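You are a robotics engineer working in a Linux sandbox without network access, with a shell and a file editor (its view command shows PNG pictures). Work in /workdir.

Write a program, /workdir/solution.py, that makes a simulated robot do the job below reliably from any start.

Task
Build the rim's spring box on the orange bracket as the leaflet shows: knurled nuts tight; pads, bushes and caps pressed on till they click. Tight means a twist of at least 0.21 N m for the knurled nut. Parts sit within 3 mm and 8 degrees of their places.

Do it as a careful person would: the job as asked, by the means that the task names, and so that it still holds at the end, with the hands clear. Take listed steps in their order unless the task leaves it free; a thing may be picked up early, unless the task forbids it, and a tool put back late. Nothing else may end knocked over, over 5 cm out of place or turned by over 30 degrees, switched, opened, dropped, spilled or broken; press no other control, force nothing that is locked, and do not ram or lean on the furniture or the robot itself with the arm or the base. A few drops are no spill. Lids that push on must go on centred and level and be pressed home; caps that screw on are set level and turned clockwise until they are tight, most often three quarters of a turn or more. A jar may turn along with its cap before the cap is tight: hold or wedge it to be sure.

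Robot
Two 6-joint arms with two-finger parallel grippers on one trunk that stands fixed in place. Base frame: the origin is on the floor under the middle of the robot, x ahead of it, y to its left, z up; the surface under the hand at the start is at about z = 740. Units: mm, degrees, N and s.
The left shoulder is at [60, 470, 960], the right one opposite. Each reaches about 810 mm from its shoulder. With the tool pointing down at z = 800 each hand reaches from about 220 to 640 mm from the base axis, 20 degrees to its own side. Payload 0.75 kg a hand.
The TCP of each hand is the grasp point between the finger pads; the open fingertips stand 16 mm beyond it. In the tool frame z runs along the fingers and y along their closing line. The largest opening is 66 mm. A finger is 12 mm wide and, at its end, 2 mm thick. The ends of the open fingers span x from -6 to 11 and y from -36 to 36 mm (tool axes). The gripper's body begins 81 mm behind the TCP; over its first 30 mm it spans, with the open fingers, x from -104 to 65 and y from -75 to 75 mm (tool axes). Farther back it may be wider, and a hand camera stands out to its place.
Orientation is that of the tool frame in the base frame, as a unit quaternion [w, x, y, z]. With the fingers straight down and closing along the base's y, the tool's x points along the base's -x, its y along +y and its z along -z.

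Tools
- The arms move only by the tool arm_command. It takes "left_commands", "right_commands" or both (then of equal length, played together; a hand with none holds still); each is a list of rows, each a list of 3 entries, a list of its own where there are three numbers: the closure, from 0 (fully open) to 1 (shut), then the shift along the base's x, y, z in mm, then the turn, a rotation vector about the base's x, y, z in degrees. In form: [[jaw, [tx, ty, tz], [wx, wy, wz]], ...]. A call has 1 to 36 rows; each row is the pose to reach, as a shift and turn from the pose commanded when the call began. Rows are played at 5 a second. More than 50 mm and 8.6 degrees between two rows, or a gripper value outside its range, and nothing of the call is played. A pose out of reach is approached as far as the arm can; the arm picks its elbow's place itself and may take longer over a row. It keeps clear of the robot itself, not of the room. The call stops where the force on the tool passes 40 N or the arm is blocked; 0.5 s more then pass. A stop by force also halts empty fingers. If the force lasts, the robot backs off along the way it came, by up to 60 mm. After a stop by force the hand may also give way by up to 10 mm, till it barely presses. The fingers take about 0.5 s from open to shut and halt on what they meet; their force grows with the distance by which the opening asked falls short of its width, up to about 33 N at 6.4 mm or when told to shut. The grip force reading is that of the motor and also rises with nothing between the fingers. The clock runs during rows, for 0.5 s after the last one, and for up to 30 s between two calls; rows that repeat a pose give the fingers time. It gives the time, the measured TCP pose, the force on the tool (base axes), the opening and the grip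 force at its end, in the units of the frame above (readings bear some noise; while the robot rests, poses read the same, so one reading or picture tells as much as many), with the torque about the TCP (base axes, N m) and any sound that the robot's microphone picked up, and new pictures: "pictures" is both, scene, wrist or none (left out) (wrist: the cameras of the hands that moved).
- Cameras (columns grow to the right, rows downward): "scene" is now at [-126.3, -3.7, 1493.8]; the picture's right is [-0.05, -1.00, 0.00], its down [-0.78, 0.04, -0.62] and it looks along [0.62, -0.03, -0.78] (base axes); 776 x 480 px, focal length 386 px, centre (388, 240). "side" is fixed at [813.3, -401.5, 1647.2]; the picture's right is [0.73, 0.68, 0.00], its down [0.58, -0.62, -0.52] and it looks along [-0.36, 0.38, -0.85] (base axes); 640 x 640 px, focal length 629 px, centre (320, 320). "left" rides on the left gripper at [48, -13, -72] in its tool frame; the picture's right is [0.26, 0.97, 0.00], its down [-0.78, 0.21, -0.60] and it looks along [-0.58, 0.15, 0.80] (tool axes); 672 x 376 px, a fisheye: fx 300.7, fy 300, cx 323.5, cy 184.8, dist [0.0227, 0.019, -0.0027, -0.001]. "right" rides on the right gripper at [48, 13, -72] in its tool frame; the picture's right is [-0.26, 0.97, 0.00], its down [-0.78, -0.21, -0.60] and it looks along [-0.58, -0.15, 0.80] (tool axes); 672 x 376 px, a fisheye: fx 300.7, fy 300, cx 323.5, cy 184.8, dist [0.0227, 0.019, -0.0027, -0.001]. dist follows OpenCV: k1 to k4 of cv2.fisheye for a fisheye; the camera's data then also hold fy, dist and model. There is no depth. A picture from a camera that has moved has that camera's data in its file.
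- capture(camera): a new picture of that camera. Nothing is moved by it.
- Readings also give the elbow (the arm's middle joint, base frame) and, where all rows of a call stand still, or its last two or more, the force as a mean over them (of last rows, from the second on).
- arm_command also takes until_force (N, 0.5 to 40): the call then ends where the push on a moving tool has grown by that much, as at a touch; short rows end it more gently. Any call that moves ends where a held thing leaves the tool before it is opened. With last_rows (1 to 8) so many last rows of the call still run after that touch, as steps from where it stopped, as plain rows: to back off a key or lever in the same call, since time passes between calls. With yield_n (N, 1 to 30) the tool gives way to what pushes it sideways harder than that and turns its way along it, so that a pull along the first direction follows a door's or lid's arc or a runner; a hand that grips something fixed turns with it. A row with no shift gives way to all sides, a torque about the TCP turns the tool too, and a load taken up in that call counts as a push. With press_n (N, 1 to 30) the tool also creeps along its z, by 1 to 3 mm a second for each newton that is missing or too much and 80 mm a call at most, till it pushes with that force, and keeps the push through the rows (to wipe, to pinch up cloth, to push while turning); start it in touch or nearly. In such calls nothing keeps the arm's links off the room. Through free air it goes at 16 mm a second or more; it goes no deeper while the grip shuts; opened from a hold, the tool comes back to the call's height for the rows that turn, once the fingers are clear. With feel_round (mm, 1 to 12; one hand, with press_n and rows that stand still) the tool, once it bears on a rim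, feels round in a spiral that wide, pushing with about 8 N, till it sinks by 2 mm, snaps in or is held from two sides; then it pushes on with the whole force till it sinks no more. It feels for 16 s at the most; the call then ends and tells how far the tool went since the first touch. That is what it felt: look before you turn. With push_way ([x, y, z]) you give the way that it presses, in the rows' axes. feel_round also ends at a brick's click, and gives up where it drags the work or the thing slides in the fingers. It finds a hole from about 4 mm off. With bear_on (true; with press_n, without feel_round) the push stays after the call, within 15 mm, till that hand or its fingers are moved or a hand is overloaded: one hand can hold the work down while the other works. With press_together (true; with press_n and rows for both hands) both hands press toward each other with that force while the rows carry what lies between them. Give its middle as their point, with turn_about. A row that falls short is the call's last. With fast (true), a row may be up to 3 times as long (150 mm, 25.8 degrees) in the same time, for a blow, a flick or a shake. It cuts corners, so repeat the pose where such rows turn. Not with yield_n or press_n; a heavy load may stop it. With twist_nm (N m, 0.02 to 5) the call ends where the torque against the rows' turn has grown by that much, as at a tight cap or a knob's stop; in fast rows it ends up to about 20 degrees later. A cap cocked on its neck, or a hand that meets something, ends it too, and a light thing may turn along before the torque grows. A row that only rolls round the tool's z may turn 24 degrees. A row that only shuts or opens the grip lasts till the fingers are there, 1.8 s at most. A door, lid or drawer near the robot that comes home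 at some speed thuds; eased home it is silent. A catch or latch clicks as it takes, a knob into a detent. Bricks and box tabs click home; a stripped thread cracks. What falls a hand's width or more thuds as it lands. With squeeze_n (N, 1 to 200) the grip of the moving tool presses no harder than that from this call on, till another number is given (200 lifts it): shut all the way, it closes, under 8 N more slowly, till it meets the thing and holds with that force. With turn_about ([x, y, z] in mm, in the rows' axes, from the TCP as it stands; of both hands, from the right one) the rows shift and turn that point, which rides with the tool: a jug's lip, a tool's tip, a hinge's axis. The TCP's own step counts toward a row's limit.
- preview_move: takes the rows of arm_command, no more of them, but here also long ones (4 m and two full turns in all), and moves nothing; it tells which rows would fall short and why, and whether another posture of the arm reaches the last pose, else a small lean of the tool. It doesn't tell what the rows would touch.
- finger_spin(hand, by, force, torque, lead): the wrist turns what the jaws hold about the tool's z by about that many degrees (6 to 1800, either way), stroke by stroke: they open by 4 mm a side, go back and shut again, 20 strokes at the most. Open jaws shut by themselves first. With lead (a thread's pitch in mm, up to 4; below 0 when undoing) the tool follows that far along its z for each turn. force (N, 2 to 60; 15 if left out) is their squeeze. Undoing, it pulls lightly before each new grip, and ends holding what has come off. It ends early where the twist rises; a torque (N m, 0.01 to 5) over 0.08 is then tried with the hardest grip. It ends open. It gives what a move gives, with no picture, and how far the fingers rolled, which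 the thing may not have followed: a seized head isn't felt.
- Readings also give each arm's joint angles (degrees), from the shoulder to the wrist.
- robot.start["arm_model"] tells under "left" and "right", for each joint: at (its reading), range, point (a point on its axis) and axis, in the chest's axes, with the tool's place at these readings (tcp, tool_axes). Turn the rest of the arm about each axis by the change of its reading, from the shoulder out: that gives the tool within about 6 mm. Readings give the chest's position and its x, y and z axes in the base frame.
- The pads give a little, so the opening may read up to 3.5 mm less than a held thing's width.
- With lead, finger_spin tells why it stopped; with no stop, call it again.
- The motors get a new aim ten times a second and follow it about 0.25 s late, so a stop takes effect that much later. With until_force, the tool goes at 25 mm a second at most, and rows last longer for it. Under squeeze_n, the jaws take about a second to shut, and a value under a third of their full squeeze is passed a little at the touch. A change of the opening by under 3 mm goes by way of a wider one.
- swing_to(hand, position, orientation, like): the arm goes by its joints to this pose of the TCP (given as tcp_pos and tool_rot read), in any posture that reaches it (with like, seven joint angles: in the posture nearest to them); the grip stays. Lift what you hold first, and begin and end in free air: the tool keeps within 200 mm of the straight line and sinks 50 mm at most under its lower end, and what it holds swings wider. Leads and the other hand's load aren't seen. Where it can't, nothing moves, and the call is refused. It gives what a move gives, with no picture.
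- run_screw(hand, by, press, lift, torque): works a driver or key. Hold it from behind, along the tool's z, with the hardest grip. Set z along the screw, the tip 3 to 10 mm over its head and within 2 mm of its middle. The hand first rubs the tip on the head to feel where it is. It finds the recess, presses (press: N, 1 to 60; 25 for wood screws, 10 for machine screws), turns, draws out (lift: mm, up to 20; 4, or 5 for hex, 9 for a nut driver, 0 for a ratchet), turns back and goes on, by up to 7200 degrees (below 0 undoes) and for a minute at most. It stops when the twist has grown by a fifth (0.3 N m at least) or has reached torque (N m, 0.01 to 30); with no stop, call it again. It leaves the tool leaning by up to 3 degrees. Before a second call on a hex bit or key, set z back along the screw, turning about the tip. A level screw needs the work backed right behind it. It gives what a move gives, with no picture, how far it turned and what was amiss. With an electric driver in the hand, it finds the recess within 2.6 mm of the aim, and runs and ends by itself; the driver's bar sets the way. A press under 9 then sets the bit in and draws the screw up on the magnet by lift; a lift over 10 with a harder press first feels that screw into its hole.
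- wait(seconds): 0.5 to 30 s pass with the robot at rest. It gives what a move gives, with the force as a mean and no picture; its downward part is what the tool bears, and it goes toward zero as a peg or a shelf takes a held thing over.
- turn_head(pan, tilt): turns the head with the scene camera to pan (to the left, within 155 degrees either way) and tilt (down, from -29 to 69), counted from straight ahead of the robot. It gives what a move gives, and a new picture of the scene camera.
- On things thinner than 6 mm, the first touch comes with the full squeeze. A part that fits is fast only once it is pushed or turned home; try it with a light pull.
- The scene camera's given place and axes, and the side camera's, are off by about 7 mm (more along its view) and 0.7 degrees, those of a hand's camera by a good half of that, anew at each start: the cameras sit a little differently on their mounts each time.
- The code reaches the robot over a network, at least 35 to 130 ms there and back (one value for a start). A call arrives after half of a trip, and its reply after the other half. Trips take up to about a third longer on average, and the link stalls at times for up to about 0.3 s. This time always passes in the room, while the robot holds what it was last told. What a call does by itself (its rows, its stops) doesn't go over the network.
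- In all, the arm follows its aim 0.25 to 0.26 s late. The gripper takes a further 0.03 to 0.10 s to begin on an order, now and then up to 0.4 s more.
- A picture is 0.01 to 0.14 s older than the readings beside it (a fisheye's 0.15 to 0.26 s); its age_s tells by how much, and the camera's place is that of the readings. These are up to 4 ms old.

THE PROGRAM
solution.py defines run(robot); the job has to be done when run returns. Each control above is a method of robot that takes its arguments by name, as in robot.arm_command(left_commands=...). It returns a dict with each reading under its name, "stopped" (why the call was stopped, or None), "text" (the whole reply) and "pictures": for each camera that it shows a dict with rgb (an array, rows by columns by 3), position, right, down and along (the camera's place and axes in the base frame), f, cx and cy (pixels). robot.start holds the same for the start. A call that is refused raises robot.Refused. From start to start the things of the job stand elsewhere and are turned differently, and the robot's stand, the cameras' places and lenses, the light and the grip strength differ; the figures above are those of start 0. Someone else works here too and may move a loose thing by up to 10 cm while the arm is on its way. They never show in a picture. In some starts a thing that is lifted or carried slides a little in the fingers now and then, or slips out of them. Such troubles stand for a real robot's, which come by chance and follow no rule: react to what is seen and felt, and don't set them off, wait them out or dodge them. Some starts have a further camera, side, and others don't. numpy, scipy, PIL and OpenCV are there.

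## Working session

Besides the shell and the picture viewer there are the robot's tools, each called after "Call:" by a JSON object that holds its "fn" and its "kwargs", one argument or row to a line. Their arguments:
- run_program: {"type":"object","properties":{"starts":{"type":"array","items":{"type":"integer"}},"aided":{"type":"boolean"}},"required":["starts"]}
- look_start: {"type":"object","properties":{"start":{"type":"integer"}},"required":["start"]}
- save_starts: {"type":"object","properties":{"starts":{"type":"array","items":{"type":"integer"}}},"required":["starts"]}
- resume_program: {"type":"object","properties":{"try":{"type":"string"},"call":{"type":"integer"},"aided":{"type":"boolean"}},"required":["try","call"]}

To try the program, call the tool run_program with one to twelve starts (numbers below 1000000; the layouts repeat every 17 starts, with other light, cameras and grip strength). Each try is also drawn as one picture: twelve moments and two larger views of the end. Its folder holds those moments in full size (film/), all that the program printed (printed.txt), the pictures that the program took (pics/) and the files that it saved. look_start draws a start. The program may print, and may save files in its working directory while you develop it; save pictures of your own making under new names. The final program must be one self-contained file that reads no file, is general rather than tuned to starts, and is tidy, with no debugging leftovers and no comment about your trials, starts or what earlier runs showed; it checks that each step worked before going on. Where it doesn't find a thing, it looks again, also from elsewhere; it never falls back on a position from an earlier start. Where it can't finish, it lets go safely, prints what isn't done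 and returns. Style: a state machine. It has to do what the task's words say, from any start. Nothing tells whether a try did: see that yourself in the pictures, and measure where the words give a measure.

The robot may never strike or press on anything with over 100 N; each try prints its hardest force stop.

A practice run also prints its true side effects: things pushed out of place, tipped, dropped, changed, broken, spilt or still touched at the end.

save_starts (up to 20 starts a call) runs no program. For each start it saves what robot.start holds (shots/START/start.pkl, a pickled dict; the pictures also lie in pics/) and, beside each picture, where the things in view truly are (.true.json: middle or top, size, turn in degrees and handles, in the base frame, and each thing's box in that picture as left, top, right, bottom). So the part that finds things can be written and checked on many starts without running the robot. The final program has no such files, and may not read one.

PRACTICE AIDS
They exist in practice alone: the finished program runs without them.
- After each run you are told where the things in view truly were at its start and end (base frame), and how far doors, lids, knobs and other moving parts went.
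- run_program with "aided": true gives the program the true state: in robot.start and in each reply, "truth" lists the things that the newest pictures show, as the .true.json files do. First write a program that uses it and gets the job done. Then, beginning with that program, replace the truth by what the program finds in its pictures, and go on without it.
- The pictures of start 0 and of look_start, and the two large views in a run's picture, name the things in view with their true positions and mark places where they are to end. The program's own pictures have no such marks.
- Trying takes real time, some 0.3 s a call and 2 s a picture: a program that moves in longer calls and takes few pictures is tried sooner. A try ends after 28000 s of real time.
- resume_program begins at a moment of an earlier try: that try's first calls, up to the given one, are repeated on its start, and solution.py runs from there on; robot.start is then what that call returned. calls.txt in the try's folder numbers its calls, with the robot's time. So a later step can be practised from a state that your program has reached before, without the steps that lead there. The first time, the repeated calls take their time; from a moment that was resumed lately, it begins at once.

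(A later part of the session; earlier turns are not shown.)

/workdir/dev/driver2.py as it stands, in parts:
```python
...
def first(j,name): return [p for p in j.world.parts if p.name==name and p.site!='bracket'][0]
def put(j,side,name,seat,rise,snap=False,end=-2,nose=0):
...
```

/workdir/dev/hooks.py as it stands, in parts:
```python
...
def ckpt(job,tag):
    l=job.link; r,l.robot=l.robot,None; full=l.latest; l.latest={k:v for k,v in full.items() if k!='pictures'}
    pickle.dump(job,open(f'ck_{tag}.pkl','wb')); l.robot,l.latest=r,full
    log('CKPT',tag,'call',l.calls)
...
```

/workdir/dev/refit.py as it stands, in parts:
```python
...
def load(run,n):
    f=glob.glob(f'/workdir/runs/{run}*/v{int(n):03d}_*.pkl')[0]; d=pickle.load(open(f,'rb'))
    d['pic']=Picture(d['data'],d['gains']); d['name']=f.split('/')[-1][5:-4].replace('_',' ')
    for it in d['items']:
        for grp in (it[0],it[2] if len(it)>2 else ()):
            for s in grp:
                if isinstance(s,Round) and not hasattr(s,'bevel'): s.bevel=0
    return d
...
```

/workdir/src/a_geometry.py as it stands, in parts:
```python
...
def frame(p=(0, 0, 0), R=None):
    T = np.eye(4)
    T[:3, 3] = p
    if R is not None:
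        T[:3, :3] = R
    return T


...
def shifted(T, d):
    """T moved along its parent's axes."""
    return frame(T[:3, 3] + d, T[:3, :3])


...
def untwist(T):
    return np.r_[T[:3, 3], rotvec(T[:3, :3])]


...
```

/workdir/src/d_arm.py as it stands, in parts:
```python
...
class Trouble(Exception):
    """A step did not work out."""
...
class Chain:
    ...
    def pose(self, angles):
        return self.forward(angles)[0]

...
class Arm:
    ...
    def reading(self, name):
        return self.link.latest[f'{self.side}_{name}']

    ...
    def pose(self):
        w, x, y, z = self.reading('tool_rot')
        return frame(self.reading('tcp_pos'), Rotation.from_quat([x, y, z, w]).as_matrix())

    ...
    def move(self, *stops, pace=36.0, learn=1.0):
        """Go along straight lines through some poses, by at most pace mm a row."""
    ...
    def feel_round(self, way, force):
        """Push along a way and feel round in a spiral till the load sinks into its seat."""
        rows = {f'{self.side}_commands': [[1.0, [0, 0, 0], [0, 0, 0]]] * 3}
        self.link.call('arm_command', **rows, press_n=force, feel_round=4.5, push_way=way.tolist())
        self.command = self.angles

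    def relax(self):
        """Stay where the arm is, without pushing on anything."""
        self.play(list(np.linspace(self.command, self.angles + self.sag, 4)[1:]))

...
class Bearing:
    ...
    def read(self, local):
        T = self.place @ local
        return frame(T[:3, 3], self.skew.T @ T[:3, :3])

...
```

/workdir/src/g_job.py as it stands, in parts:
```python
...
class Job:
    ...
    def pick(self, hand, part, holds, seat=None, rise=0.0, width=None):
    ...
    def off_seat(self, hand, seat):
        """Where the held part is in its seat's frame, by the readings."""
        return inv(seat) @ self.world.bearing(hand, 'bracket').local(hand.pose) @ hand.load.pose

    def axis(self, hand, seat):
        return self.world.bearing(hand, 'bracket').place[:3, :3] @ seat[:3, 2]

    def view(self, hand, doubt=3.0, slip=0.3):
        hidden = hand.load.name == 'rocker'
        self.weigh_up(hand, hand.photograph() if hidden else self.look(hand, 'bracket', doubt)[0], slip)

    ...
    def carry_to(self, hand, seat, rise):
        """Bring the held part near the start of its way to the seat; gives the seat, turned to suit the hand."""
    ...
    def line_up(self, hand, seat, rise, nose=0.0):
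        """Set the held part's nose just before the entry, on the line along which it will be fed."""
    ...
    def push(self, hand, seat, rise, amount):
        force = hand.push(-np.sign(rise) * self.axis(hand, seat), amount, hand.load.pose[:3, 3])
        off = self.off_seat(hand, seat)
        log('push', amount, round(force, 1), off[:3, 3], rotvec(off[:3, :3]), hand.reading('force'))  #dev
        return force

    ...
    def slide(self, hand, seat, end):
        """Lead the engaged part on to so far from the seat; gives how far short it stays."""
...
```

```bash
cd /workdir; cat src/g_job.py
```

```text
from f_plans import *  #dev

LEFT_SPOT = (295.0, 42.0, 0.0)
WORK_SPOT = (310.0, -5.0, 0.0)


def squared(pose):
    """A part's pose in the tool's frame, once the fingers have turned it square to their faces."""
    nearest = pose[:3, np.argmax(np.abs(pose[1, :3]))]
    if abs(pose[1, 2]) < 0.7 and abs(nearest[1]) < 0.999:
        return pose
    turn = Rotation.align_vectors([[0, np.sign(nearest[1]), 0]], [nearest])[0].as_matrix()
    return frame(TIP - turn @ TIP, turn) @ pose


class Job:
    def __init__(self, robot):
        self.link = Link(robot)
        self.hands = {side: Hand(self.link, side) for side in SHOULDERS}
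        self.world = World(self.link)

    def look(self, hand, site, doubt=3.0):
        picture = hand.photograph()
        seen = self.world.sight(hand, site, picture, doubt)
        if seen is None:
            raise Trouble(f'the {site} is not where it was')
        return picture, seen

    def survey(self):
        for hand in self.hands.values():
            hand.park()
        return self.world.survey(self.world.head_picture())

    def drag(self, goal):
        world = self.world
        place = world.places['bracket']
        options = []
        for side, way in (('left', 1), ('right', -1)):
            for lean in range(0, 50, 3):
                grip = tool_at((-50, 52 * way, 27), pointing(0, lean))
                if stretch(side, place @ grip) < EASY_STRETCH:
                    options.append((lean, side, way, grip))
                    break
        lean, side, way, grip = min(options, key=lambda option: option[0])
        hand = self.hands[side]
        log('drag', side, lean)  #dev
        hand.bearings.pop('bracket', None)
        bearing = world.bearing(hand, 'bracket')
        hand.opening = 36
        hand.travel(bearing.read(shifted(grip, (-20, 0, 85))))
        self.look(hand, 'bracket', 30)
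        hand.move(bearing.read(shifted(grip, (0, 0, 38))))
        self.look(hand, 'bracket')
        hand.move(bearing.read(grip), pace=8)
        hand.settle(bearing.read(grip), 2.0, 2.0)
        hand.jaws(0, squeeze_n=200)
        log('gap', hand.gap)  #dev
        self.look(hand, 'bracket')
        hand.offset = bearing.place[:3, 3] - place[:3, 3]
        log('offset', hand.offset)  #dev
        body = gripper_points(side, 36)
        path = [p for p in slide_path(world, goal) if clearance(ROOM[1:], carry(p @ grip, body)) > 14]
        held, sag = inv(bearing.place) @ hand.pose, hand.sag
        for want in path + path[-1:]:
            want = shifted(want, hand.offset)
            now = hand.pose @ inv(held)
            level = frame(now[:3, 3] * [1, 1, 0] + bearing.place[2, 3] * UP, rot(z=heading(now)))
            hand.move(want @ inv(bearing.place) @ level @ held, pace=8, learn=0.5)
            now = hand.pose @ inv(held)
            bearing.place = frame(now[:3, 3], rot(z=heading(now)))
            self.look(hand, 'bracket', 8)
            log('lag', want[:2, 3], offset_of(want, bearing.place), 'sag', hand.sag - sag)  #dev
        hand.sag = sag
        hand.relax()
        hand.jaws(36)
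        hand.move(shifted(hand.pose, 30 * UP), pace=10)
        hand.park()

    def get_bearing(self, hand, site, point):
        """Have a first look at a site from well above, if this hand has not seen it yet."""
        bearing = self.world.bearing(hand, site)
        if not bearing.known and site != 'table':
            target = carry(bearing.place, point)
            views = [tool_at(target, pointing(outward(hand.side, target), lean), (-5, 0, 115)) for lean in range(0, 46, 5)]
            hand.travel(next((v for v in views if stretch(hand.side, v) < EASY_STRETCH), views[-1]))
            self.look(hand, site, 30)
        return bearing

    def rehearse(self, hand, tool):
        """Look at the bracket with the open hand from a pose in which a load will hide much of it."""
        bearing = self.get_bearing(hand, 'bracket', HINGE)
        hand.opening = FULL_OPENING
        hand.travel(bearing.read(tool))
        self.look(hand, 'bracket', 8)

    def pick(self, hand, part, holds, seat=None, rise=0.0, width=None):
        world, site, width = self.world, part.site, width or part.kind.width
        hand.opening = width + 22
        bearing = self.get_bearing(hand, site, carry(part.pose @ holds[0][0], TIP))
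        hold, part.pose = choose_hold(world, hand, part, holds, seat, rise)
        hand.travel(bearing.read(part.pose @ hold @ frame(-42 * UP)))
        picture, seen = self.look(hand, site, 8)
        if site != part.name:
            pivot = inv(part.pose) @ frame(carry(part.pose @ hold, TIP))
            hiders = hand.in_view() + placed(world.solids(site, part), seen)
            turn = 2.0 if abs(part.pose[2, 2]) < 0.5 else 0.0
            doubt, slack = (6, 6, 0, 0, 0, 0), (4, 4, 0.3, turn / 2, turn / 2, turn)
            if site == 'table':
                doubt, slack = (27, 27, 0, 0, 0, 3 * turn), (20, 20, 2, turn / 4, turn / 4, 4 * turn)
            found, fit = find_part(picture, part, pivot, seen @ part.pose, hiders, doubt, slack)
            if fit.share < 0.4:
                raise Trouble(f'the {part.name} is not where it was')
            part.pose = inv(seen) @ found
        hand.move(bearing.read(part.pose @ hold @ frame(-28 * UP)), pace=6)
        hand.move(bearing.read(part.pose @ hold), pace=6, learn=0.7)
        hand.settle(bearing.read(part.pose @ hold), 1.2, 1.4)
        hand.jaws(0, rows=5, squeeze_n=30)
        log('gap', hand.gap, hand.reading('gripper_force'))  #dev
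        if not -4 < hand.gap - width < 3 or hand.gap < 2:
            raise Trouble(f'the {part.name} was missed')
        lying, part.site, hand.load = part.pose, hand.side, part

        def take_over(tool):
            off = carry(inv(tool) @ lying @ hold, TIP) - TIP
            part.pose = frame(off * [1, 0, 1]) @ squared(inv(hold))
            log('  off', off)  #dev

        take_over(bearing.local(hand.pose))
        if site != part.name:
            picture = hand.photograph()
            if (site, part.name) != ('rack', 'pin') and world.sight(hand, site, picture) is not None:
                take_over(bearing.local(hand.pose))
            self.weigh_up(hand, picture, 0.5)

    def tow(self, hand):
        """Slide the held rocker toward the shoulder, which cannot lift it at a long reach."""
        bearing, sag = hand.bearings['rocker'], hand.sag
        offset = bearing.place @ inv(self.world.places['rocker'])
        for place in tow_path(self.world):
            bearing.place = offset @ place
            tools = [bearing.read(hold) for hold, _ in FIN_HOLDS]
            want = next((T for T in tools if stretch(hand.side, T) < EASY_STRETCH), tools[-1])
            hand.move(want, pace=8, learn=0.3)
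            hand.sag = np.clip(hand.sag, sag - 0.8, sag + 0.8)
            log('tow', place[:2, 3], offset_of(want, hand.pose), hand.sag - sag, hand.reading('force'))  #dev
        hand.load.pose = inv(FIN_HOLDS[0][0])
        for _ in range(2):
            hand.move(shifted(want, 40 * UP), pace=8)
        self.weigh_up(hand, hand.photograph(), 4.0)

    def weigh_up(self, hand, picture, slip):
        """Measure how the part sits in the fingers; slip is how far it may have slid in them."""
        part = hand.load
        if hand.gap < part.kind.width - 4 or hand.gap < 2:
            raise Trouble(f'the {part.name} has left the fingers')
        pivot = inv(part.pose) @ frame(TIP - [0, 0, 4])
        long = part.name in ('rocker', 'pin')
        swing = 2 * slip if part.name == 'rocker' else 0
        slack = (1 + slip, 0.2 + swing / 5, slip, 0.3 + swing, slip * (0.6 if part.name == 'pin' else 1), 0.3 + 0.5 * long)
        best = 0.35
        for doubt in ((0,) * 6, (3 + slip, 0, 1.5 + slip, swing, 2 * slip * long, 0)):
            found, fit = find_part(picture, part, pivot, hand.mount @ part.pose, hand.fingers_in_view(), doubt, slack)
            if fit.share > best:
                best, pose = fit.share + 0.1, inv(hand.mount) @ found
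            if best > 0.8:
                break
        if best > 0.35:
            part.pose = pose

    def tool_for(self, hand, seat, rise=0.0):
        """The tool's reading that has the held part so far along its axis from a seat."""
        return self.world.bearing(hand, 'bracket').read(seat @ frame(rise * UP) @ inv(hand.load.pose))

    def off_seat(self, hand, seat):
        """Where the held part is in its seat's frame, by the readings."""
        return inv(seat) @ self.world.bearing(hand, 'bracket').local(hand.pose) @ hand.load.pose

    def axis(self, hand, seat):
        return self.world.bearing(hand, 'bracket').place[:3, :3] @ seat[:3, 2]

    def view(self, hand, doubt=3.0, slip=0.3):
        hidden = hand.load.name == 'rocker'
        self.weigh_up(hand, hand.photograph() if hidden else self.look(hand, 'bracket', doubt)[0], slip)

    def look_round_load(self, hand, seat, rise):
        """Find the bracket from both sides, for a load that hides it from straight above."""
        bearing, seen = self.world.bearing(hand, 'bracket'), []
        for go, aside in ((hand.travel, (75, 45, 0)), (hand.move, (-80, 5, 0))):
            go(self.tool_for(hand, frame(aside) @ seat, rise + 25))
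            self.weigh_up(hand, self.look(hand, 'bracket', 8 if bearing.known else 30)[0], 2.0)
            seen.append((bearing.place, frame(R=bearing.skew)))
            log('bearing', bearing.place[:3, 3], heading(bearing.place), rotvec(bearing.skew))  #dev
        bearing.place, skew = (between(first, second, 0.5) for first, second in zip(*seen))
        bearing.skew = skew[:3, :3]
        hand.move(self.tool_for(hand, seat, rise + 25))

    def carry_to(self, hand, seat, rise):
        """Bring the held part near the start of its way to the seat; gives the seat, turned to suit the hand."""
        world, part = self.world, hand.load
        seat, cost = best_approach(world, hand, 'bracket', part, seat, inv(part.pose), rise)
        log('place', rotvec((seat @ inv(part.pose))[:3, :3] @ pointing(0).T), round(cost))  #dev
        known = world.bearing(hand, 'bracket').known
        if part.name == 'rocker':
            self.look_round_load(hand, seat, rise)
        else:
            hand.travel(shifted(self.tool_for(hand, seat, rise + 12 * np.sign(rise)), (15 if known else 30) * UP))
            self.view(hand, 8 if known else 30, 2.0)
        return seat

    def line_up(self, hand, seat, rise, nose=0.0):
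        """Set the held part's nose just before the entry, on the line along which it will be fed."""
        for gap, within in ((10, 2.0), (7, 0.6), (7, 0.7), (7, 0.9)):
            point = carry(hand.load.pose, nose * UP)
            way = hand.arc(point) if seat[2, 2] > 0.9 else self.axis(hand, seat) * np.sign(rise)
            hand.settle(shifted(self.tool_for(hand, seat, rise), gap * way), within, 0.45 * gap, point, way)
            self.view(hand)
            point = carry(hand.load.pose, nose * UP)
            miss = carry(hand.pose, point) - carry(self.tool_for(hand, seat, rise), point)
            log('line up', round(length(np.cross(miss, way)), 1), round(miss @ way, 1), rotvec(self.off_seat(hand, seat)[:3, :3]))  #dev
            if length(np.cross(miss, way)) < min(within + 0.2, 0.8) or (within > 0.8 > gap / 10):
                return

    def feed(self, hand, seat, rise):
        """Move the held part along its axis to so far from the seat; gives where it got to."""
        hand.move(self.tool_for(hand, seat, rise), pace=5, learn=0)
        off = self.off_seat(hand, seat)
        log('feed', round(rise, 1), off[:3, 3], rotvec(off[:3, :3]), hand.reading('force'))  #dev
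        return off[2, 3]

    def push(self, hand, seat, rise, amount):
        force = hand.push(-np.sign(rise) * self.axis(hand, seat), amount, hand.load.pose[:3, 3])
        off = self.off_seat(hand, seat)
        log('push', amount, round(force, 1), off[:3, 3], rotvec(off[:3, :3]), hand.reading('force'))  #dev
        return force

    def engage(self, hand, seat, rise, nose=0.0):
        """Get the held part past the entry of its seat."""
        out, clicks = np.sign(rise), self.link.clicks

        def entered():
            return (rise - self.off_seat(hand, seat)[2, 3]) * out > 2.5 or self.link.clicks > clicks

        for _ in range(4):
            self.line_up(hand, seat, rise, nose)
            if seat[2, 2] > 0.9:
                hand.dip(self.off_seat(hand, seat)[2, 3] - rise + 4, hand.load.pose[:3, 3])
                log('dip', self.off_seat(hand, seat)[:3, 3], hand.reading('force'))  #dev
            else:
                self.feed(hand, seat, rise - 4.5 * out)
            if not entered():
                self.push(hand, seat, rise, 5)
            if not entered():
                self.view(hand); log('MISSED at', self.off_seat(hand, seat)[:3, 3])  #dev
                hand.feel_round(-out * self.axis(hand, seat), 6)
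                log('felt', self.off_seat(hand, seat)[:3, 3])  #dev
                self.view(hand, 8, 1.0)
            if entered():
                return
            hand.relax()
            self.feed(hand, seat, rise + 14 * out)
        raise Trouble(f'the {hand.load.name} does not go on')

    def slide(self, hand, seat, end):
        """Lead the engaged part on to so far from the seat; gives how far short it stays."""
        at = self.off_seat(hand, seat)[2, 3]
        way = np.sign(end - at)
        for stop in np.linspace(at, end, int(abs(end - at) / 22) + 2)[1:]:
            at = self.feed(hand, seat, stop)
            if (stop - at) * way > 7:
                break
        return (end - at) * way

    def press_home(self, hand, seat, rise, clicks):
        """Push till the part clicks."""
        for _ in range(7):
            if self.link.clicks > clicks or self.push(hand, seat, rise, 5) > 30:
                break
        hand.relax()
        return self.link.clicks > clicks

    def let_go(self, hand, seat, site='bracket', width=0):
        part = hand.load
        hand.relax()
        hand.jaws((width or part.kind.width) + 9, squeeze_n=200)
        part.site, part.pose, hand.load = site, seat, None

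    def lay_down(self, hand, spot):
        """Put the held part on the table, at a pose in the table's frame."""
        part = hand.load
        spot, _ = best_approach(self.world, hand, 'table', part, spot, inv(part.pose))
        tool = self.world.bearing(hand, 'table').read(spot @ inv(part.pose))
        hand.travel(shifted(tool, 35 * UP))
        self.weigh_up(hand, hand.photograph(), 2.0)
        hand.settle(shifted(tool, 10 * UP), 5, 3)
        hand.dip(hand.pose[2, 3] - tool[2, 3] + 5, TIP)
        log('laid', offset_of(hand.pose, tool), hand.reading('force'))  #dev
        self.let_go(hand, spot, 'table')
        hand.move(hand.pose @ frame(-40 * UP), pace=8)

    def inspect(self, hand, part, lift=40):
        hand.move(shifted(hand.pose, lift * UP), pace=12)
        picture, seen = self.look(hand, 'bracket')
        hiders = hand.in_view() + placed(self.world.solids('bracket', part), seen)
        found, fit = find_part(picture, part, frame(), seen @ part.pose, hiders, (1.5, 1.5, 6, 0, 0, 0), (1, 1, 4, 2, 2, 1))
        log('INSPECT', part.name, untwist(inv(seen @ part.pose) @ found), round(fit.share, 2))  #dev
```

```bash
cd /workdir; cat dev/driver2.py; cat dev/hooks.py; cat dev/show.py; cat L; cat dev/viz.py; cat dev/lays.py; ls runs | tail -40; ls shots
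```

```text
import sys; sys.path.insert(0,'/workdir/src')
from g_job import *
import traceback
RESUME=('029_start0',10,10)
STOP=20
def run(robot):
    try: go(robot)
    except Exception: log(traceback.format_exc())
def bring(j,spot):
    w=j.world
    for k in range(3):
        p=w.places['bracket']
        if length(p[:2,3]-spot[:2])<12 and abs(heading(p))<5: break
        j.drag(spot); j.survey()
    for h in j.hands.values(): h.bearings.pop('bracket',None)
def first(j,name): return [p for p in j.world.parts if p.name==name and p.site!='bracket'][0]
def put(j,side,name,seat,rise,snap=False,end=-2,nose=0):
    h=j.hands[side]; part=first(j,name); clicks=j.link.clicks
    j.hands['left' if side=='right' else 'right'].park()
    if name=='pin': j.rehearse(h,tool_at((-50,-135,45),pointing(90,10)))
    j.pick(h,part,part.kind.holds,seat,rise)
    if name=='rocker': j.tow(h)
    else: h.move(shifted(h.pose,15*UP),pace=6)
    seat=j.carry_to(h,seat,rise)
    j.engage(h,seat,rise,nose)
    if j.link.clicks==clicks: log('short',j.slide(h,seat,end))
    if snap: log('clicked',j.press_home(h,seat,rise,clicks))
    j.view(h,4,2); log('at',untwist(j.off_seat(h,seat)))
    j.let_go(h,seat); j.inspect(h,part)
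def start(j):
    for h in j.hands.values(): h.park()
    for h in j.hands.values(): h.calibrate()
    j.survey()
def pass_cap(j):
    h=j.hands['right']; part=first(j,'pin cap'); j.hands['left'].park()
    j.pick(h,part,CAP_END_HOLDS)
    h.move(shifted(h.pose,20*UP),pace=6)
    j.lay_down(h,inv(j.world.places['table'])@j.world.places['bracket']@frame((135,-10,9),rot(z=30)@TO_LEFT))
    for k in range(2):
        pic=h.photograph(); keep('cap',pic,[]); j.link.call('wait',seconds=5)
def drive(j):
    pin=[p for p in j.world.parts if p.name=='pin'][0]
    h=j.hands['right']; seat=frame((-50,-64.5,31.3),TO_LEFT)
    j.pick(h,pin,PIN_HEAD_HOLDS,seat,-1,width=18)
    seat,_=best_approach(j.world,h,'bracket',pin,seat,inv(pin.pose))
    log('short',j.slide(h,seat,-8)); j.view(h)
    log('short',j.slide(h,seat,0)); j.view(h); log('at',untwist(j.off_seat(h,seat)))
def cap(j):
    h=j.hands['left']; r=j.hands['right']; part=first(j,'pin cap'); clicks=j.link.clicks
    seat=frame((-50,57,31),TO_LEFT); rise=14
    j.rehearse(h,tool_at((-50,90,45),pointing(-90,28)))
    j.pick(h,part,CAP_SIDE_HOLDS,seat,rise,width=18)
    h.move(shifted(h.pose,15*UP),pace=6)
    seat=j.carry_to(h,seat,rise)
    j.engage(h,seat,rise)
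    way=j.world.bearing(r,'bracket').place[:3,1]
    for k in range(12):
        if j.link.clicks>clicks: break
        f=j.push(h,seat,rise,3)
        if j.link.clicks>clicks: break
        g=r.push(way,3); log('back',g,j.off_seat(r,frame((-50,-64.5,31.3)))[:3,3])
        if min(f,g)>25: break
    log('clicked',j.link.clicks-clicks)
    j.view(h,4,2); log('at',untwist(j.off_seat(h,seat)))
    r.relax(); j.let_go(h,seat); j.inspect(h,part); h.park()
    pin=r.load; j.let_go(r,frame((-50,-64.5,31.3),TO_LEFT),width=18); j.inspect(r,pin)
STEPS=[start,lambda j:bring(j,LEFT_SPOT),
  lambda j:put(j,'left','bush',frame((*CORNER_HOLES[0],0)),4,True),lambda j:put(j,'left','bush',frame((*CORNER_HOLES[1],0)),4,True),
  lambda j:put(j,'left','pad',frame((*PEGS[0],4)),8,True),lambda j:put(j,'left','pad',frame((*PEGS[1],4)),8,True),
  lambda j:bring(j,WORK_SPOT),lambda j:put(j,'left','rocker',frame((0,0,20)),88),
  pass_cap,
  lambda j:put(j,'right','pin',frame((-50,-137.5,31.6),TO_LEFT),-52,end=0,nose=135.5),drive,cap,
  lambda j:put(j,'left','cup',frame((*STUDS[0],24)),84),lambda j:put(j,'left','cup',frame((*STUDS[1],24)),84),
  *[lambda j,n=n,z=z,k=k:put(j,'right',n,frame((*STUDS[k],z)),108-z) for n,z in (('spring',27),('keeper',65),('washer',78.5)) for k in (0,1)],
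  ]
def go(robot):
    j=restore(robot,*RESUME[:2]) if RESUME else Job(robot)
    for k in range(RESUME[2] if RESUME else 0,min(STOP,len(STEPS))):
        log('==== STEP',k); STEPS[k](j); ckpt(j,k+1)
"""dev-only logging"""
import pickle, numpy as np, time
np.set_printoptions(precision=1,suppress=True,linewidth=220)
N=[0]; LINK=[None]
def log(*a):
    t=LINK[0].latest['time'] if LINK[0] else 0
    with open('log.txt','a') as f: print(f'[{t:6.1f} #{LINK[0].calls if LINK[0] else 0}]',*a,file=f)
def keep(tag,picture,items,**more):
    N[0]+=1
    name=f'v{N[0]:03d}_{tag.replace(" ","_")}'
    pickle.dump(dict(data=picture.data,gains=picture.gains,items=items,**more),open(name+'.pkl','wb'))
    return name
def ckpt(job,tag):
    l=job.link; r,l.robot=l.robot,None; full=l.latest; l.latest={k:v for k,v in full.items() if k!='pictures'}
    pickle.dump(job,open(f'ck_{tag}.pkl','wb')); l.robot,l.latest=r,full
    log('CKPT',tag,'call',l.calls)
def restore(robot,run,tag):
    import glob
    job=pickle.load(open(glob.glob(f'/workdir/runs/{run}*/ck_{tag}.pkl')[0],'rb')); job.link.robot=robot; LINK[0]=job.link
    import c_kit
    for p in job.world.parts: p.kind=c_kit.KINDS[p.name]
    job.world.places.setdefault('table',c_kit.frame((0,0,740)))
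    return job
def said(r):
    return ' | '.join(l for l in r['text'].split('\n') if not l.startswith(('left_','right_','chest','head ','time','left joints','right joints')))
"""show.py rundir cols scale [crop=x0,y0,x1,y1] [raw] ids... -> m.png"""
import sys,glob; sys.path.insert(0,'/workdir/dev')
from viz import *
from e_world import *
run=glob.glob(f'/workdir/runs/{sys.argv[1]}*')[0]; cols=int(sys.argv[2]); sc=float(sys.argv[3]); ims=[]; crop=None; raw=False
for a in sys.argv[4:]:
    if a.startswith('crop='): crop=[int(v) for v in a[5:].split(',')]; continue
    if a=='raw': raw=True; continue
    if a=='over': raw=False; continue
    r=run
    if ':' in a: r=glob.glob(f'/workdir/runs/{a.split(":")[0]}*')[0]; a=a.split(':')[1]
    f=glob.glob(f'{r}/v{int(a):03d}_*.pkl')[0]; d=pickle.load(open(f,'rb'))
    pic=Picture(d['data'],d['gains']); S=max(sc,1)
    im=overlay(pic,[] if raw else d['items'],S)
    if pic.fisheye: im=im[::-1,::-1]
    if crop: im=im[int(crop[1]*S):int(crop[3]*S),int(crop[0]*S):int(crop[2]*S)]
    im=np.ascontiguousarray(im)
    if sc<1: im=cv2.resize(im,None,fx=sc,fy=sc,interpolation=cv2.INTER_AREA)
    cv2.putText(im,f.split('/')[-1][:-4],(4,14),0,0.45,(255,255,0),1); ims.append(im)
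mont(ims,cols,flip=False)
#!/bin/bash
# L run [from-pattern] [grep -v pattern]
f=$(ls -d /workdir/runs/$1*|head -1)/log.txt
sed -n "/${2:-.}/,\$p" $f | sed 's/ spread \[[^]]*\]//; s/  */ /g; s/\[ /[/g; s/ \]/]/g; s/^\[[0-9.]* #\([0-9]*\)\]/\1/' | grep -Ev "${3:-NOTHING}|^ *File|^ *~|^ *\^" | cut -c1-${W:-150}
import sys; sys.path.insert(0,'/workdir/src')
from b_vision import *
import pickle
from PIL import Image
np.set_printoptions(precision=2,suppress=True,linewidth=200)
def overlay(pic,items,sc=2,match=False):
    im=cv2.resize(pic.data['rgb'],None,fx=sc,fy=sc,interpolation=cv2.INTER_CUBIC)
    for it in items:
        solids,pose=it[:2]; hid=it[2] if len(it)>2 else ()
        e=Edges(pic,solids,pose,hid,1.5)
        if not len(e.points): continue
        px,n=e.in_picture(pic,pose)
        for p,b in zip(px,e.bold):
            q=np.round((p+.5)*sc-.5).astype(int); im[q[1],q[0]:q[0]+1]=(0,255,0) if b else (0,255,255)
            if sc>=2: im[q[1]:q[1]+2,q[0]:q[0]+2]=(0,255,0) if b else (0,255,255)
    return im
def mont(ims,cols,name='/workdir/m.png',flip=True):
    if flip: ims=[i[::-1,::-1] for i in ims]
    h=max(i.shape[0] for i in ims);w=max(i.shape[1] for i in ims)
    W=np.zeros((h*((len(ims)+cols-1)//cols),w*cols,3),np.uint8)
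    for k,i in enumerate(ims): W[(k//cols)*h:(k//cols)*h+i.shape[0],(k%cols)*w:(k%cols)*w+i.shape[1]]=i
    Image.fromarray(W).save(name)
def Tq(st,h):
    q=st[h+'_tool_rot']; return frame(st[h+'_tcp_pos'],Rotation.from_quat([q[1],q[2],q[3],q[0]]).as_matrix())
import sys,json,glob; sys.path.insert(0,'/workdir/src')
from f_plans import *
def truth_places(s):
    th={}
    for f in glob.glob(f'/workdir/shots/{s}/pics/*.true.json'):
        for t in json.load(open(f))['things']: th[(t['name'],tuple(t['centre']))]=t
    by=lambda n:[t for k,t in th.items() if k[0]==n]
    P={}
    b=by('rim bracket')[0]; P['bracket']=standing(*b['centre'][:2],b['yaw']+90)
    b=by('rocker plate')[0]; P['rocker']=standing(*b['centre'][:2],b['yaw']+90)@frame((-5,0,0))
    c=by('spring cup'); P['left tray']=standing(*np.mean([t['centre'][:2] for t in c],0),c[0]['yaw']+90)@frame((-26,0,0))
    c=by('spring keeper'); P['right tray']=standing(*np.mean([t['centre'][:2] for t in c],0),c[0]['yaw']+90)@frame((-53.3,50,0))
    b=by('hinge pin')[0]; P['rack']=standing(*b['centre'][:2],b['yaw'])
    return P
def world(s):
    w=object.__new__(World); w.places=truth_places(s); w.rocker_fitted=False
    w.parts=[Part(name, kind.tray, slot) for name, kind in KINDS.items() for slot in kind.slots]
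    return w
002_start1
003_start0
004_start0
005_start0
006_start0
007_start0
008_start0
008_start1
009_start0
009_start10
010_start0
011_start0
012_start0
013_start0
014_start0
014_start1
014_start2
015_start0
016_start0
017_start0
018_start0
019_start0
020_start0
021_start0
022_start0
023_start0
024_start0
025_start0
026_start0
027_start0
028_start0
029_start0
030_start0
031_start0
032_start0
0
1
10
11
12
13
14
15
16
2
3
4
5
6
7
8
9
```

View /workdir/start0/pics/000_scene.png

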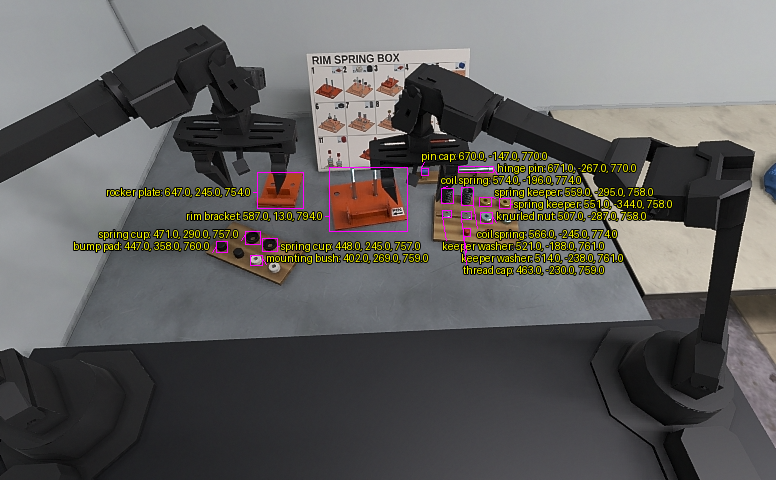

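```bash
cd /workdir; cat solution.py; W=170 ./L 032 . "survey|play" | tail -30; ls runs/032_start0 runs/031_start0 | head -40; tail -5 runs/031_start0/calls.txt | cut -c1-200; grep CKPT runs/031_start0/log.txt
```

```text
import sys; sys.path.insert(0,'/workdir/src')
from g_job import *
def run(robot):
    link=Link(robot); h=Arm(link,'right'); h.opening=0
    def show(t): print(t,link.latest['time'],h.angles,h.pose[:3,3],h.reading('force'),said(link.latest),flush=True)
    show('start')
    link.call('arm_command',right_commands=[[1,[0,0,0],[0,0,0]]]*3,press_n=5,feel_round=3,pictures='wrist'); show('feel')
    link.call('wait',seconds=1); show('wait')
    link.call('arm_command',right_commands=[[.45,[0,0,0],[0,0,0]]]*3,pictures='wrist'); show('open')
    link.call('arm_command',right_commands=[[.45,[0,0,8*k],[0,0,0]] for k in range(1,9)],pictures='wrist'); show('up')
1 SAID the right tool went since the first touch: [-2.0, -0.5, -6.0]
runs/031_start0:
calls.txt
ck_11.pkl
ck_12.pkl
ck_13.pkl
ck_14.pkl
ck_15.pkl
ck_16.pkl
ck_17.pkl
ck_18.pkl
ck_19.pkl
ck_20.pkl
film
film.png
log.txt
pics
printed.txt
solution.py
v001_bracket.pkl
v002_pin.pkl
v003_bracket.pkl
v004_pin.pkl
v005_pin.pkl
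v006_bracket.pkl
v007_pin.pkl
v008_pin.pkl
v009_bracket.pkl
v010_pin.pkl
v011_pin.pkl
v012_bracket.pkl
v013_pin_cap.pkl
v014_pin_cap.pkl
v015_bracket.pkl
v016_pin_cap.pkl
v017_bracket.pkl
v018_pin_cap.pkl
v019_bracket.pkl
v020_pin_cap.pkl
v021_bracket.pkl
v022_pin_cap.pkl
567 979.0 s capture
568 980.7 s arm_command
569 982.1 s arm_command
570 984.1 s arm_command
571 984.2 s capture
[ 556.4 #338] CKPT 11 call 338
[ 622.7 #375] CKPT 12 call 375
[ 670.6 #400] CKPT 13 call 400
[ 713.7 #422] CKPT 14 call 422
[ 775.6 #453] CKPT 15 call 453
[ 830.3 #485] CKPT 16 call 485
[ 869.6 #507] CKPT 17 call 507
[ 908.2 #527] CKPT 18 call 527
[ 948.8 #551] CKPT 19 call 551
[ 984.1 #571] CKPT 20 call 571
```

```bash
cd /workdir; python3 - <<'E'
import re
s=open('src/g_job.py').read()
s=s.replace('''    def press_home(''','''    def nest(self, hand, seat, rim):
        """Lower a part that is on its stud into the one below, whose rim is so high over the seat."""
        for _ in range(3):
            self.slide(hand, seat, rim + 5)
            hand.dip(self.off_seat(hand, seat)[2, 3] + 1, hand.load.pose[:3, 3])
            self.view(hand, 4, 1.0)
            log('NEST dip', self.off_seat(hand, seat)[:3, 3], hand.reading('force'))  #dev
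            if self.off_seat(hand, seat)[2, 3] > rim / 4:
                hand.feel_round(-self.axis(hand, seat), 5)
                self.view(hand, 6, 1.0)
                log('NEST felt', self.off_seat(hand, seat)[:3, 3], hand.reading('force'))  #dev
            if self.off_seat(hand, seat)[2, 3] < rim / 2:
                return
            hand.relax()
        raise Trouble(f'the {hand.load.name} does not sink into its seat')

    def press_home(''')
open('src/g_job.py','w').write(s)
s=open('dev/driver2.py').read()
s=s.replace("def put(j,side,name,seat,rise,snap=False,end=-2,nose=0):","def put(j,side,name,seat,rise,snap=False,end=-2,nose=0,rim=0):")
s=s.replace("    if j.link.clicks==clicks: log('short',j.slide(h,seat,end))","    if rim: j.nest(h,seat,rim)\n    elif j.link.clicks==clicks: log('short',j.slide(h,seat,end))")
s=s.replace("""  *[lambda j,n=n,z=z,k=k:put(j,'right',n,frame((*STUDS[k],z)),108-z) for n,z in (('spring',27),('keeper',65),('washer',78.5)) for k in (0,1)],""",
"""  *[lambda j,n=n,z=z,k=k,r=r:put(j,'right',n,frame((*STUDS[k],z)),108-z,rim=r) for n,z,r in (('spring',28.5,5.5),('keeper',67.5,6),('washer',80.5,0)) for k in (0,1)],
  nut_try,""")
s=s.replace("STEPS=[start","""def nut_try(j):
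    h=j.hands['right']; part=first(j,'nut'); seat=frame((*STUDS[0],82.5)); rise=108-82.5
    j.pick(h,part,part.kind.holds,seat,rise)
    h.move(shifted(h.pose,15*UP),pace=6)
    seat=j.carry_to(h,seat,rise)
    j.line_up(h,seat,rise)
    ckpt(j,'nut')
    h.dip(j.off_seat(h,seat)[2,3]-rise+6,h.load.pose[:3,3]); log('dip',j.off_seat(h,seat)[:3,3],h.reading('force'))
    j.push(h,seat,rise,5); j.view(h); log('at',untwist(j.off_seat(h,seat)))
STEPS=[start""")
s=s.replace("RESUME=('029_start0',10,10)","RESUME=('031_start0',14,14)").replace("STOP=20","STOP=21")
open('dev/driver2.py','w').write(s)
E
cp dev/driver2.py solution.py
```

```text
(no output)
```

Call:
{"fn": "resume_program", "kwargs": {
  "try": "031_start0",
  "call": 422
}}

```text
start 0: the program ran to its end; ended at 842 s after 49 calls; force stops 0; side effects: sb spring0 is still touched; picture: runs/033_start0/film.png
truly, at the start (base frame, mm): rim bracket middle [587.0, 13.0, 794.0], turned -82.0 degrees; rocker plate middle [647.0, 245.0, 754.0], turned -95.0 degrees; hinge pin middle [671.0, -267.0, 770.0], turned 0.0 degrees; spring cup middle [471.0, 290.0, 757.0], turned -117.0 degrees; coil spring middle [574.0, -196.0, 774.0], turned -99.0 degrees; spring keeper middle [559.0, -295.0, 758.0], turned -99.0 degrees; keeper washer middle [521.0, -188.0, 761.0], turned -99.0 degrees; spring cup middle [448.0, 245.0, 757.0], turned -117.0 degrees; coil spring middle [566.0, -245.0, 774.0], turned -29.0 degrees; spring keeper middle [551.0, -344.0, 758.0], turned -99.0 degrees; keeper washer middle [514.0, -238.0, 761.0], turned -99.0 degrees; pin cap middle [670.0, -147.0, 770.0], turned 0.0 degrees; bump pad middle [447.0, 358.0, 760.0], turned -117.0 degrees; mounting bush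 middle [402.0, 269.0, 759.0], turned -117.0 degrees; knurled nut middle [507.0, -287.0, 758.0], turned -99.0 degrees; thread cap middle [463.0, -230.0, 759.0], turned -99.0 degrees
truly, at the end (base frame, mm): rim bracket middle [309.0, 6.0, 794.0], turned -89.0 degrees; rocker plate middle [315.0, 8.0, 775.0], turned -90.0 degrees; hinge pin middle [260.0, 7.0, 771.0], turned 1.0 degrees; spring cup middle [331.0, -21.0, 770.0], turned -145.0 degrees; coil spring middle [330.0, 38.0, 791.0], turned -74.0 degrees; spring keeper middle [559.0, -295.0, 758.0], turned -99.0 degrees; keeper washer middle [522.0, -188.0, 761.0], turned -99.0 degrees; spring cup middle [331.0, 36.0, 770.0], turned -15.0 degrees; coil spring middle [566.0, -245.0, 774.0], turned -29.0 degrees; spring keeper middle [552.0, -344.0, 758.0], turned -99.0 degrees; keeper washer middle [514.0, -237.0, 761.0], turned -99.0 degrees; pin cap middle [259.0, 72.0, 771.0], turned 1.0 degrees; bump pad middle [367.0, -23.0, 753.0], turned 94.0 degrees; mounting bush middle [355.0, -67.0, 748.0], turned -129.0 degrees; knurled nut middle [507.0, -287.0, 758.0], turned -99.0 degrees; thread cap middle [463.0, -230.0, 759.0], turned -99.0 degrees
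```

```bash
cd /workdir; W=170 ./L 033 . "survey|settle" | tail -60
```

```text
447 line up 1.0 2.9 [-0.3 0.2 0.1]
448 play 10 cmd [61.8 43.9 53.1 0.2 75.5 1.3] q [61.6 45.3 53.1 1.1 75.9 1.1] sag [0.5 -0.4 -0.6 -1.2 -0. 0.6] 566 [6.3, 10.9, -2.1]
449 play 3 cmd [62. 44.9 52.6 -0.2 76.1 1.6] q [61.5 45.3 53.2 0.8 75.8 0.8] sag [0.4 -0.4 -0.5 -1.2 -0.1 0.4] 566 [0.1, 0.7, -1.3]
450 sight bracket [0. 0.2 -0. 0. 0. 0.] share 0.83 322 v016_bracket
450 part spring [-0. -0.1 -0. 0. 0. 0.] share 0.36 37 v017_spring
450 part spring [-0. -0.1 -0. 0. 0. 0.] share 0.36 37 v018_spring
450 line up 0.2 6.3 [-0.4 0.1 0.2]
451 play 5 cmd [61.9 46.8 52.6 -0.3 75.8 1.3] q [61.5 46. 53.7 0.8 75.6 0.8] sag [0.4 -0.4 -0.5 -1.2 -0. 0.5] 565 [-0.9, -3.0, 0.3]
451 dip [-1.7 -0.6 75.9] [-0.9, -3.0, 0.3]
452 play 8 cmd [61.7 47.1 56.9 0.3 70.5 1.1] q [61.4 46.5 57.4 1.6 70.5 0.5] sag [0.4 -0.4 -0.5 -1.2 -0. 0.5] 557 [-0.6, 0.1, 1.9]
452 feed 54.1 [-1. 1.5 52.8] [0.2 0.1 0.1] [-0.6, 0.1, 1.9]
453 play 8 cmd [61.7 48.6 58.4 -0. 67.5 1.2] q [61.3 47.8 59. 1.3 67.7 0.3] sag [0.4 -0.4 -0.5 -1.2 -0. 0.5] 554 [-0.6, 1.7, 2.0]
453 feed 32.3 [-2. -0.9 31.6] [-0.1 0.2 0.1] [-0.6, 1.7, 2.0]
454 play 8 cmd [61.9 50.2 59.5 0.4 64.7 1.1] q [61.3 48.2 59.8 1.3 64.8 0.4] sag [0.4 -0.4 -0.5 -1.2 -0. 0.5] 552 [0.7, 0.3, 16.5]
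454 feed 10.5 [4.3 -1.1 24.9] [-0. -1.5 0.] [0.7, 0.3, 16.5]
455 play 5 cmd [61.7 51.3 59.3 0.2 64.7 0.9] q [61.3 48.3 59.6 1.2 64.9 0.3] sag [0.4 -0.4 -0.5 -1.2 -0. 0.5] 553 [-4.7, -9.3, 21.5]
456 sight bracket [1.2 -0.4 0.4 -0.1 -0.4 -0.5] share 0.76 254 v019_bracket
456 part spring [2.1 0.1 0.2 -0. 0.2 -0.] share 0.41 43 v020_spring
456 part spring [2.1 0.1 0.2 -0. 0.2 -0.] share 0.41 43 v021_spring
456 NEST dip [2.2 0.1 23.7] [-4.7, -9.3, 21.5]
457 SAID the right tool went since the first touch: [-3.5, -4.9, 0.0]
458 sight bracket [-0.1 0.7 0.3 -0. 0.2 0.3] share 0.81 299 v022_bracket
458 part spring [-1.4 0. 0.1 -0. 0. 0.] share 0.36 36 v023_spring
458 part spring [-1.4 0. 0.1 -0. 0. 0.] share 0.36 36 v024_spring
458 NEST felt [-4.2 0.8 23.7] [-1.5, -3.9, 6.3]
459 play 3 cmd [61.8 47.7 59.3 0.1 66.4 0.8] q [61.7 48.2 59.6 0.6 66.7 0.6] sag [0.4 -0.4 -0.5 -1.2 -0. 0.5] 553 [-1.2, -2.6, 4.0]
460 play 6 cmd [61.7 50.3 58.2 0.1 64.7 1.4] q [61.7 49.7 57.8 0.2 66.1 1.5] sag [0.4 -0.4 -0.5 -1.2 -0. 0.5] 557 [-4.7, -9.1, 17.2]
460 feed 10.5 [4. 0.2 19.2] [-0.7 -0.5 -0.1] [-4.7, -9.1, 17.2]
461 play 5 cmd [62.1 52.2 57.3 -1. 66.1 2.] q [62. 51.1 57.1 -0.7 66. 2.2] sag [0.4 -0.4 -0.5 -1.2 -0. 0.5] 558 [-0.5, -2.6, 17.4]
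462 sight bracket [0.3 -0.2 -0.1 -0.1 0.1 -0.1] share 0.76 256 v025_bracket
462 part spring [0.4 -0. -0. -0. 0. 0.] share 0.31 31 v026_spring
462 part spring [0.4 -0. -0. -0. 0. 0.] share 0.31 31 v027_spring
462 NEST dip [3.9 -0.1 8.6] [-0.5, -2.6, 17.4]
463 SAID the right tool went since the first touch: [-1.4, 2.4, -0.9]
464 sight bracket [-0.2 0.6 -0.5 0. -0.1 -0.] share 0.7 243 v028_bracket
464 part spring [-0.4 -0. -0. -0. -0.1 0.] share 0.37 37 v029_spring
464 part spring [-0.4 -0. 0. -0. -0.1 0.] share 0.38 37 v030_spring
464 NEST felt [4.2 1.8 7.9] [7.0, 3.2, 9.3]
465 play 3 cmd [62.9 53.3 51.7 -2.7 70.7 4.4] q [62.9 53.5 52.5 -2.5 70.5 4.2] sag [0.4 -0.4 -0.5 -1.2 -0. 0.5] 567 [2.2, -1.9, 2.2]
466 play 5 cmd [61.7 48.5 59.1 0.1 64.8 1.3] q [62.2 49.7 60. -0.7 63.7 1.8] sag [0.4 -0.4 -0.5 -1.2 -0. 0.5] 552 [9.4, 11.4, -2.6]
466 feed 10.5 [1.1 1.9 8.6] [-1.5 -0.8 0.5] [9.4, 11.4, -2.6]
467 play 5 cmd [62.6 51.2 59.5 -1.9 63.7 2.4] q [62.6 49.7 60.2 -1.7 63. 1.8] sag [0.4 -0.4 -0.5 -1.2 -0. 0.5] 551 [2.0, -2.2, 12.3]
468 sight bracket [0.1 -0.3 0.5 0.1 0.2 0.2] share 0.7 242 v031_bracket
468 part spring [0.4 -0. -0.1 -0. 0.1 0.] share 0.38 38 v032_spring
468 part spring [0.4 -0. -0.1 -0. 0.1 0.] share 0.38 38 v033_spring
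468 NEST dip [2.7 2.2 7.7] [2.0, -2.2, 12.3]
469 SAID the right tool went since the first touch: [2.1, 2.0, -0.6]
470 sight bracket [-0. -0.5 0.1 0.1 -0.1 -0.1] share 0.66 218 v034_bracket
470 part spring [-0.1 -0. 0. -0. -0. 0.] share 0.37 37 v035_spring
470 part spring [2.8 -0. -0.1 0. 0.1 0.] share 0.44 46 v036_spring
470 NEST felt [5.2 1.6 7.1] [-1.1, -10.4, 9.7]
471 play 3 cmd [62.9 51.1 56.1 -2.7 66.2 2.2] q [62.8 51.7 56.4 -2.6 66.1 2.7] sag [0.4 -0.4 -0.5 -1.2 -0. 0.5] 560 [-3.1, -10.9, 0.8]
471 Traceback (most recent call last):
 try: go(robot)
 log('==== STEP',k); STEPS[k](j); ckpt(j,k+1)
 *[lambda j,n=n,z=z,k=k,r=r:put(j,'right',n,frame((*STUDS[k],z)),108-z,rim=r) for n,z,r in (('spring',28.5,5.5),('keeper',67.5,6),('washer',80.5,0)) for k in (0,1)],
 if rim: j.nest(h,seat,rim)
 raise Trouble(f'the {hand.load.name} does not sink into its seat')
d_arm.Trouble: the spring does not sink into its seat
```

```bash
cd /workdir; W=170 ./L 033 . "survey|settle|play" | head -40; python3 dev/show.py 033 3 1 crop=120,20,560,376 3 5 7 17 20 26 29 32 36
```

```text
422 ==== STEP 14
425 sight right tray [-3.9 5.6 -2.3 1.8 -1.2 0.2] share 0.85 335 v001_right_tray
425 hold spring tool [1.8 -4.8 42.] [11, 5, 7, 10]
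427 sight right tray [1.6 0.3 0.8 -0.4 -0.2 -0.5] share 0.82 252 v002_right_tray
427 part spring [-0.4 -0.2 -0. 0. -0. -0.] share 0.99 158 v003_spring
432 gap 24.6 33.4
432 off [-0.8 -0.1 -1.8]
433 sight right tray [1.2 0.1 -0.1 -0.1 0.1 -0.2] share 0.68 132 v004_right_tray
433 off [-1.8 -1.1 -1.4]
433 part spring [-1.3 -0. 0.1 0.1 -0.2 -0.] share 0.6 61 v005_spring
433 part spring [-1.3 -0. 0.1 0.1 -0.2 -0.] share 0.6 61 v006_spring
434 place [2.6 -4.3 60.] 2
436 sight bracket [-9.5 6.1 -1. 0.8 0.8 1.3] share 0.83 370 v007_bracket
436 part spring [1.6 -0.1 -2.7 0.1 0.3 0.] share 0.44 44 v008_spring
436 part spring [3.7 0.3 2.9 -0.1 1. -0.] share 0.5 53 v009_spring
439 sight bracket [0.6 -0.2 0.1 0.1 -0.1 -0.1] share 0.82 325 v010_bracket
439 part spring [0.1 -0. -0. 0. 0. 0.] share 0.41 41 v011_spring
439 part spring [0.1 -0. -0. 0. 0. 0.] share 0.41 41 v012_spring
439 line up 2.1 5.2 [0.2 0.5 -0.1]
447 sight bracket [-0.3 -0. -0.1 0. 0.1 0.1] share 0.85 324 v013_bracket
447 part spring [-0.3 -0.1 -0. 0. -0. 0.] share 0.41 41 v014_spring
447 part spring [-0.3 -0.1 -0. 0. -0. 0.] share 0.4 40 v015_spring
447 line up 1.0 2.9 [-0.3 0.2 0.1]
450 sight bracket [0. 0.2 -0. 0. 0. 0.] share 0.83 322 v016_bracket
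450 part spring [-0. -0.1 -0. 0. 0. 0.] share 0.36 37 v017_spring
450 part spring [-0. -0.1 -0. 0. 0. 0.] share 0.36 37 v018_spring
450 line up 0.2 6.3 [-0.4 0.1 0.2]
451 dip [-1.7 -0.6 75.9] [-0.9, -3.0, 0.3]
452 feed 54.1 [-1. 1.5 52.8] [0.2 0.1 0.1] [-0.6, 0.1, 1.9]
453 feed 32.3 [-2. -0.9 31.6] [-0.1 0.2 0.1] [-0.6, 1.7, 2.0]
454 feed 10.5 [4.3 -1.1 24.9] [-0. -1.5 0.] [0.7, 0.3, 16.5]
456 sight bracket [1.2 -0.4 0.4 -0.1 -0.4 -0.5] share 0.76 254 v019_bracket
456 part spring [2.1 0.1 0.2 -0. 0.2 -0.] share 0.41 43 v020_spring
456 part spring [2.1 0.1 0.2 -0. 0.2 -0.] share 0.41 43 v021_spring
456 NEST dip [2.2 0.1 23.7] [-4.7, -9.3, 21.5]
457 SAID the right tool went since the first touch: [-3.5, -4.9, 0.0]
458 sight bracket [-0.1 0.7 0.3 -0. 0.2 0.3] share 0.81 299 v022_bracket
458 part spring [-1.4 0. 0.1 -0. 0. 0.] share 0.36 36 v023_spring
458 part spring [-1.4 0. 0.1 -0. 0. 0.] share 0.36 36 v024_spring
458 NEST felt [-4.2 0.8 23.7] [-1.5, -3.9, 6.3]
```

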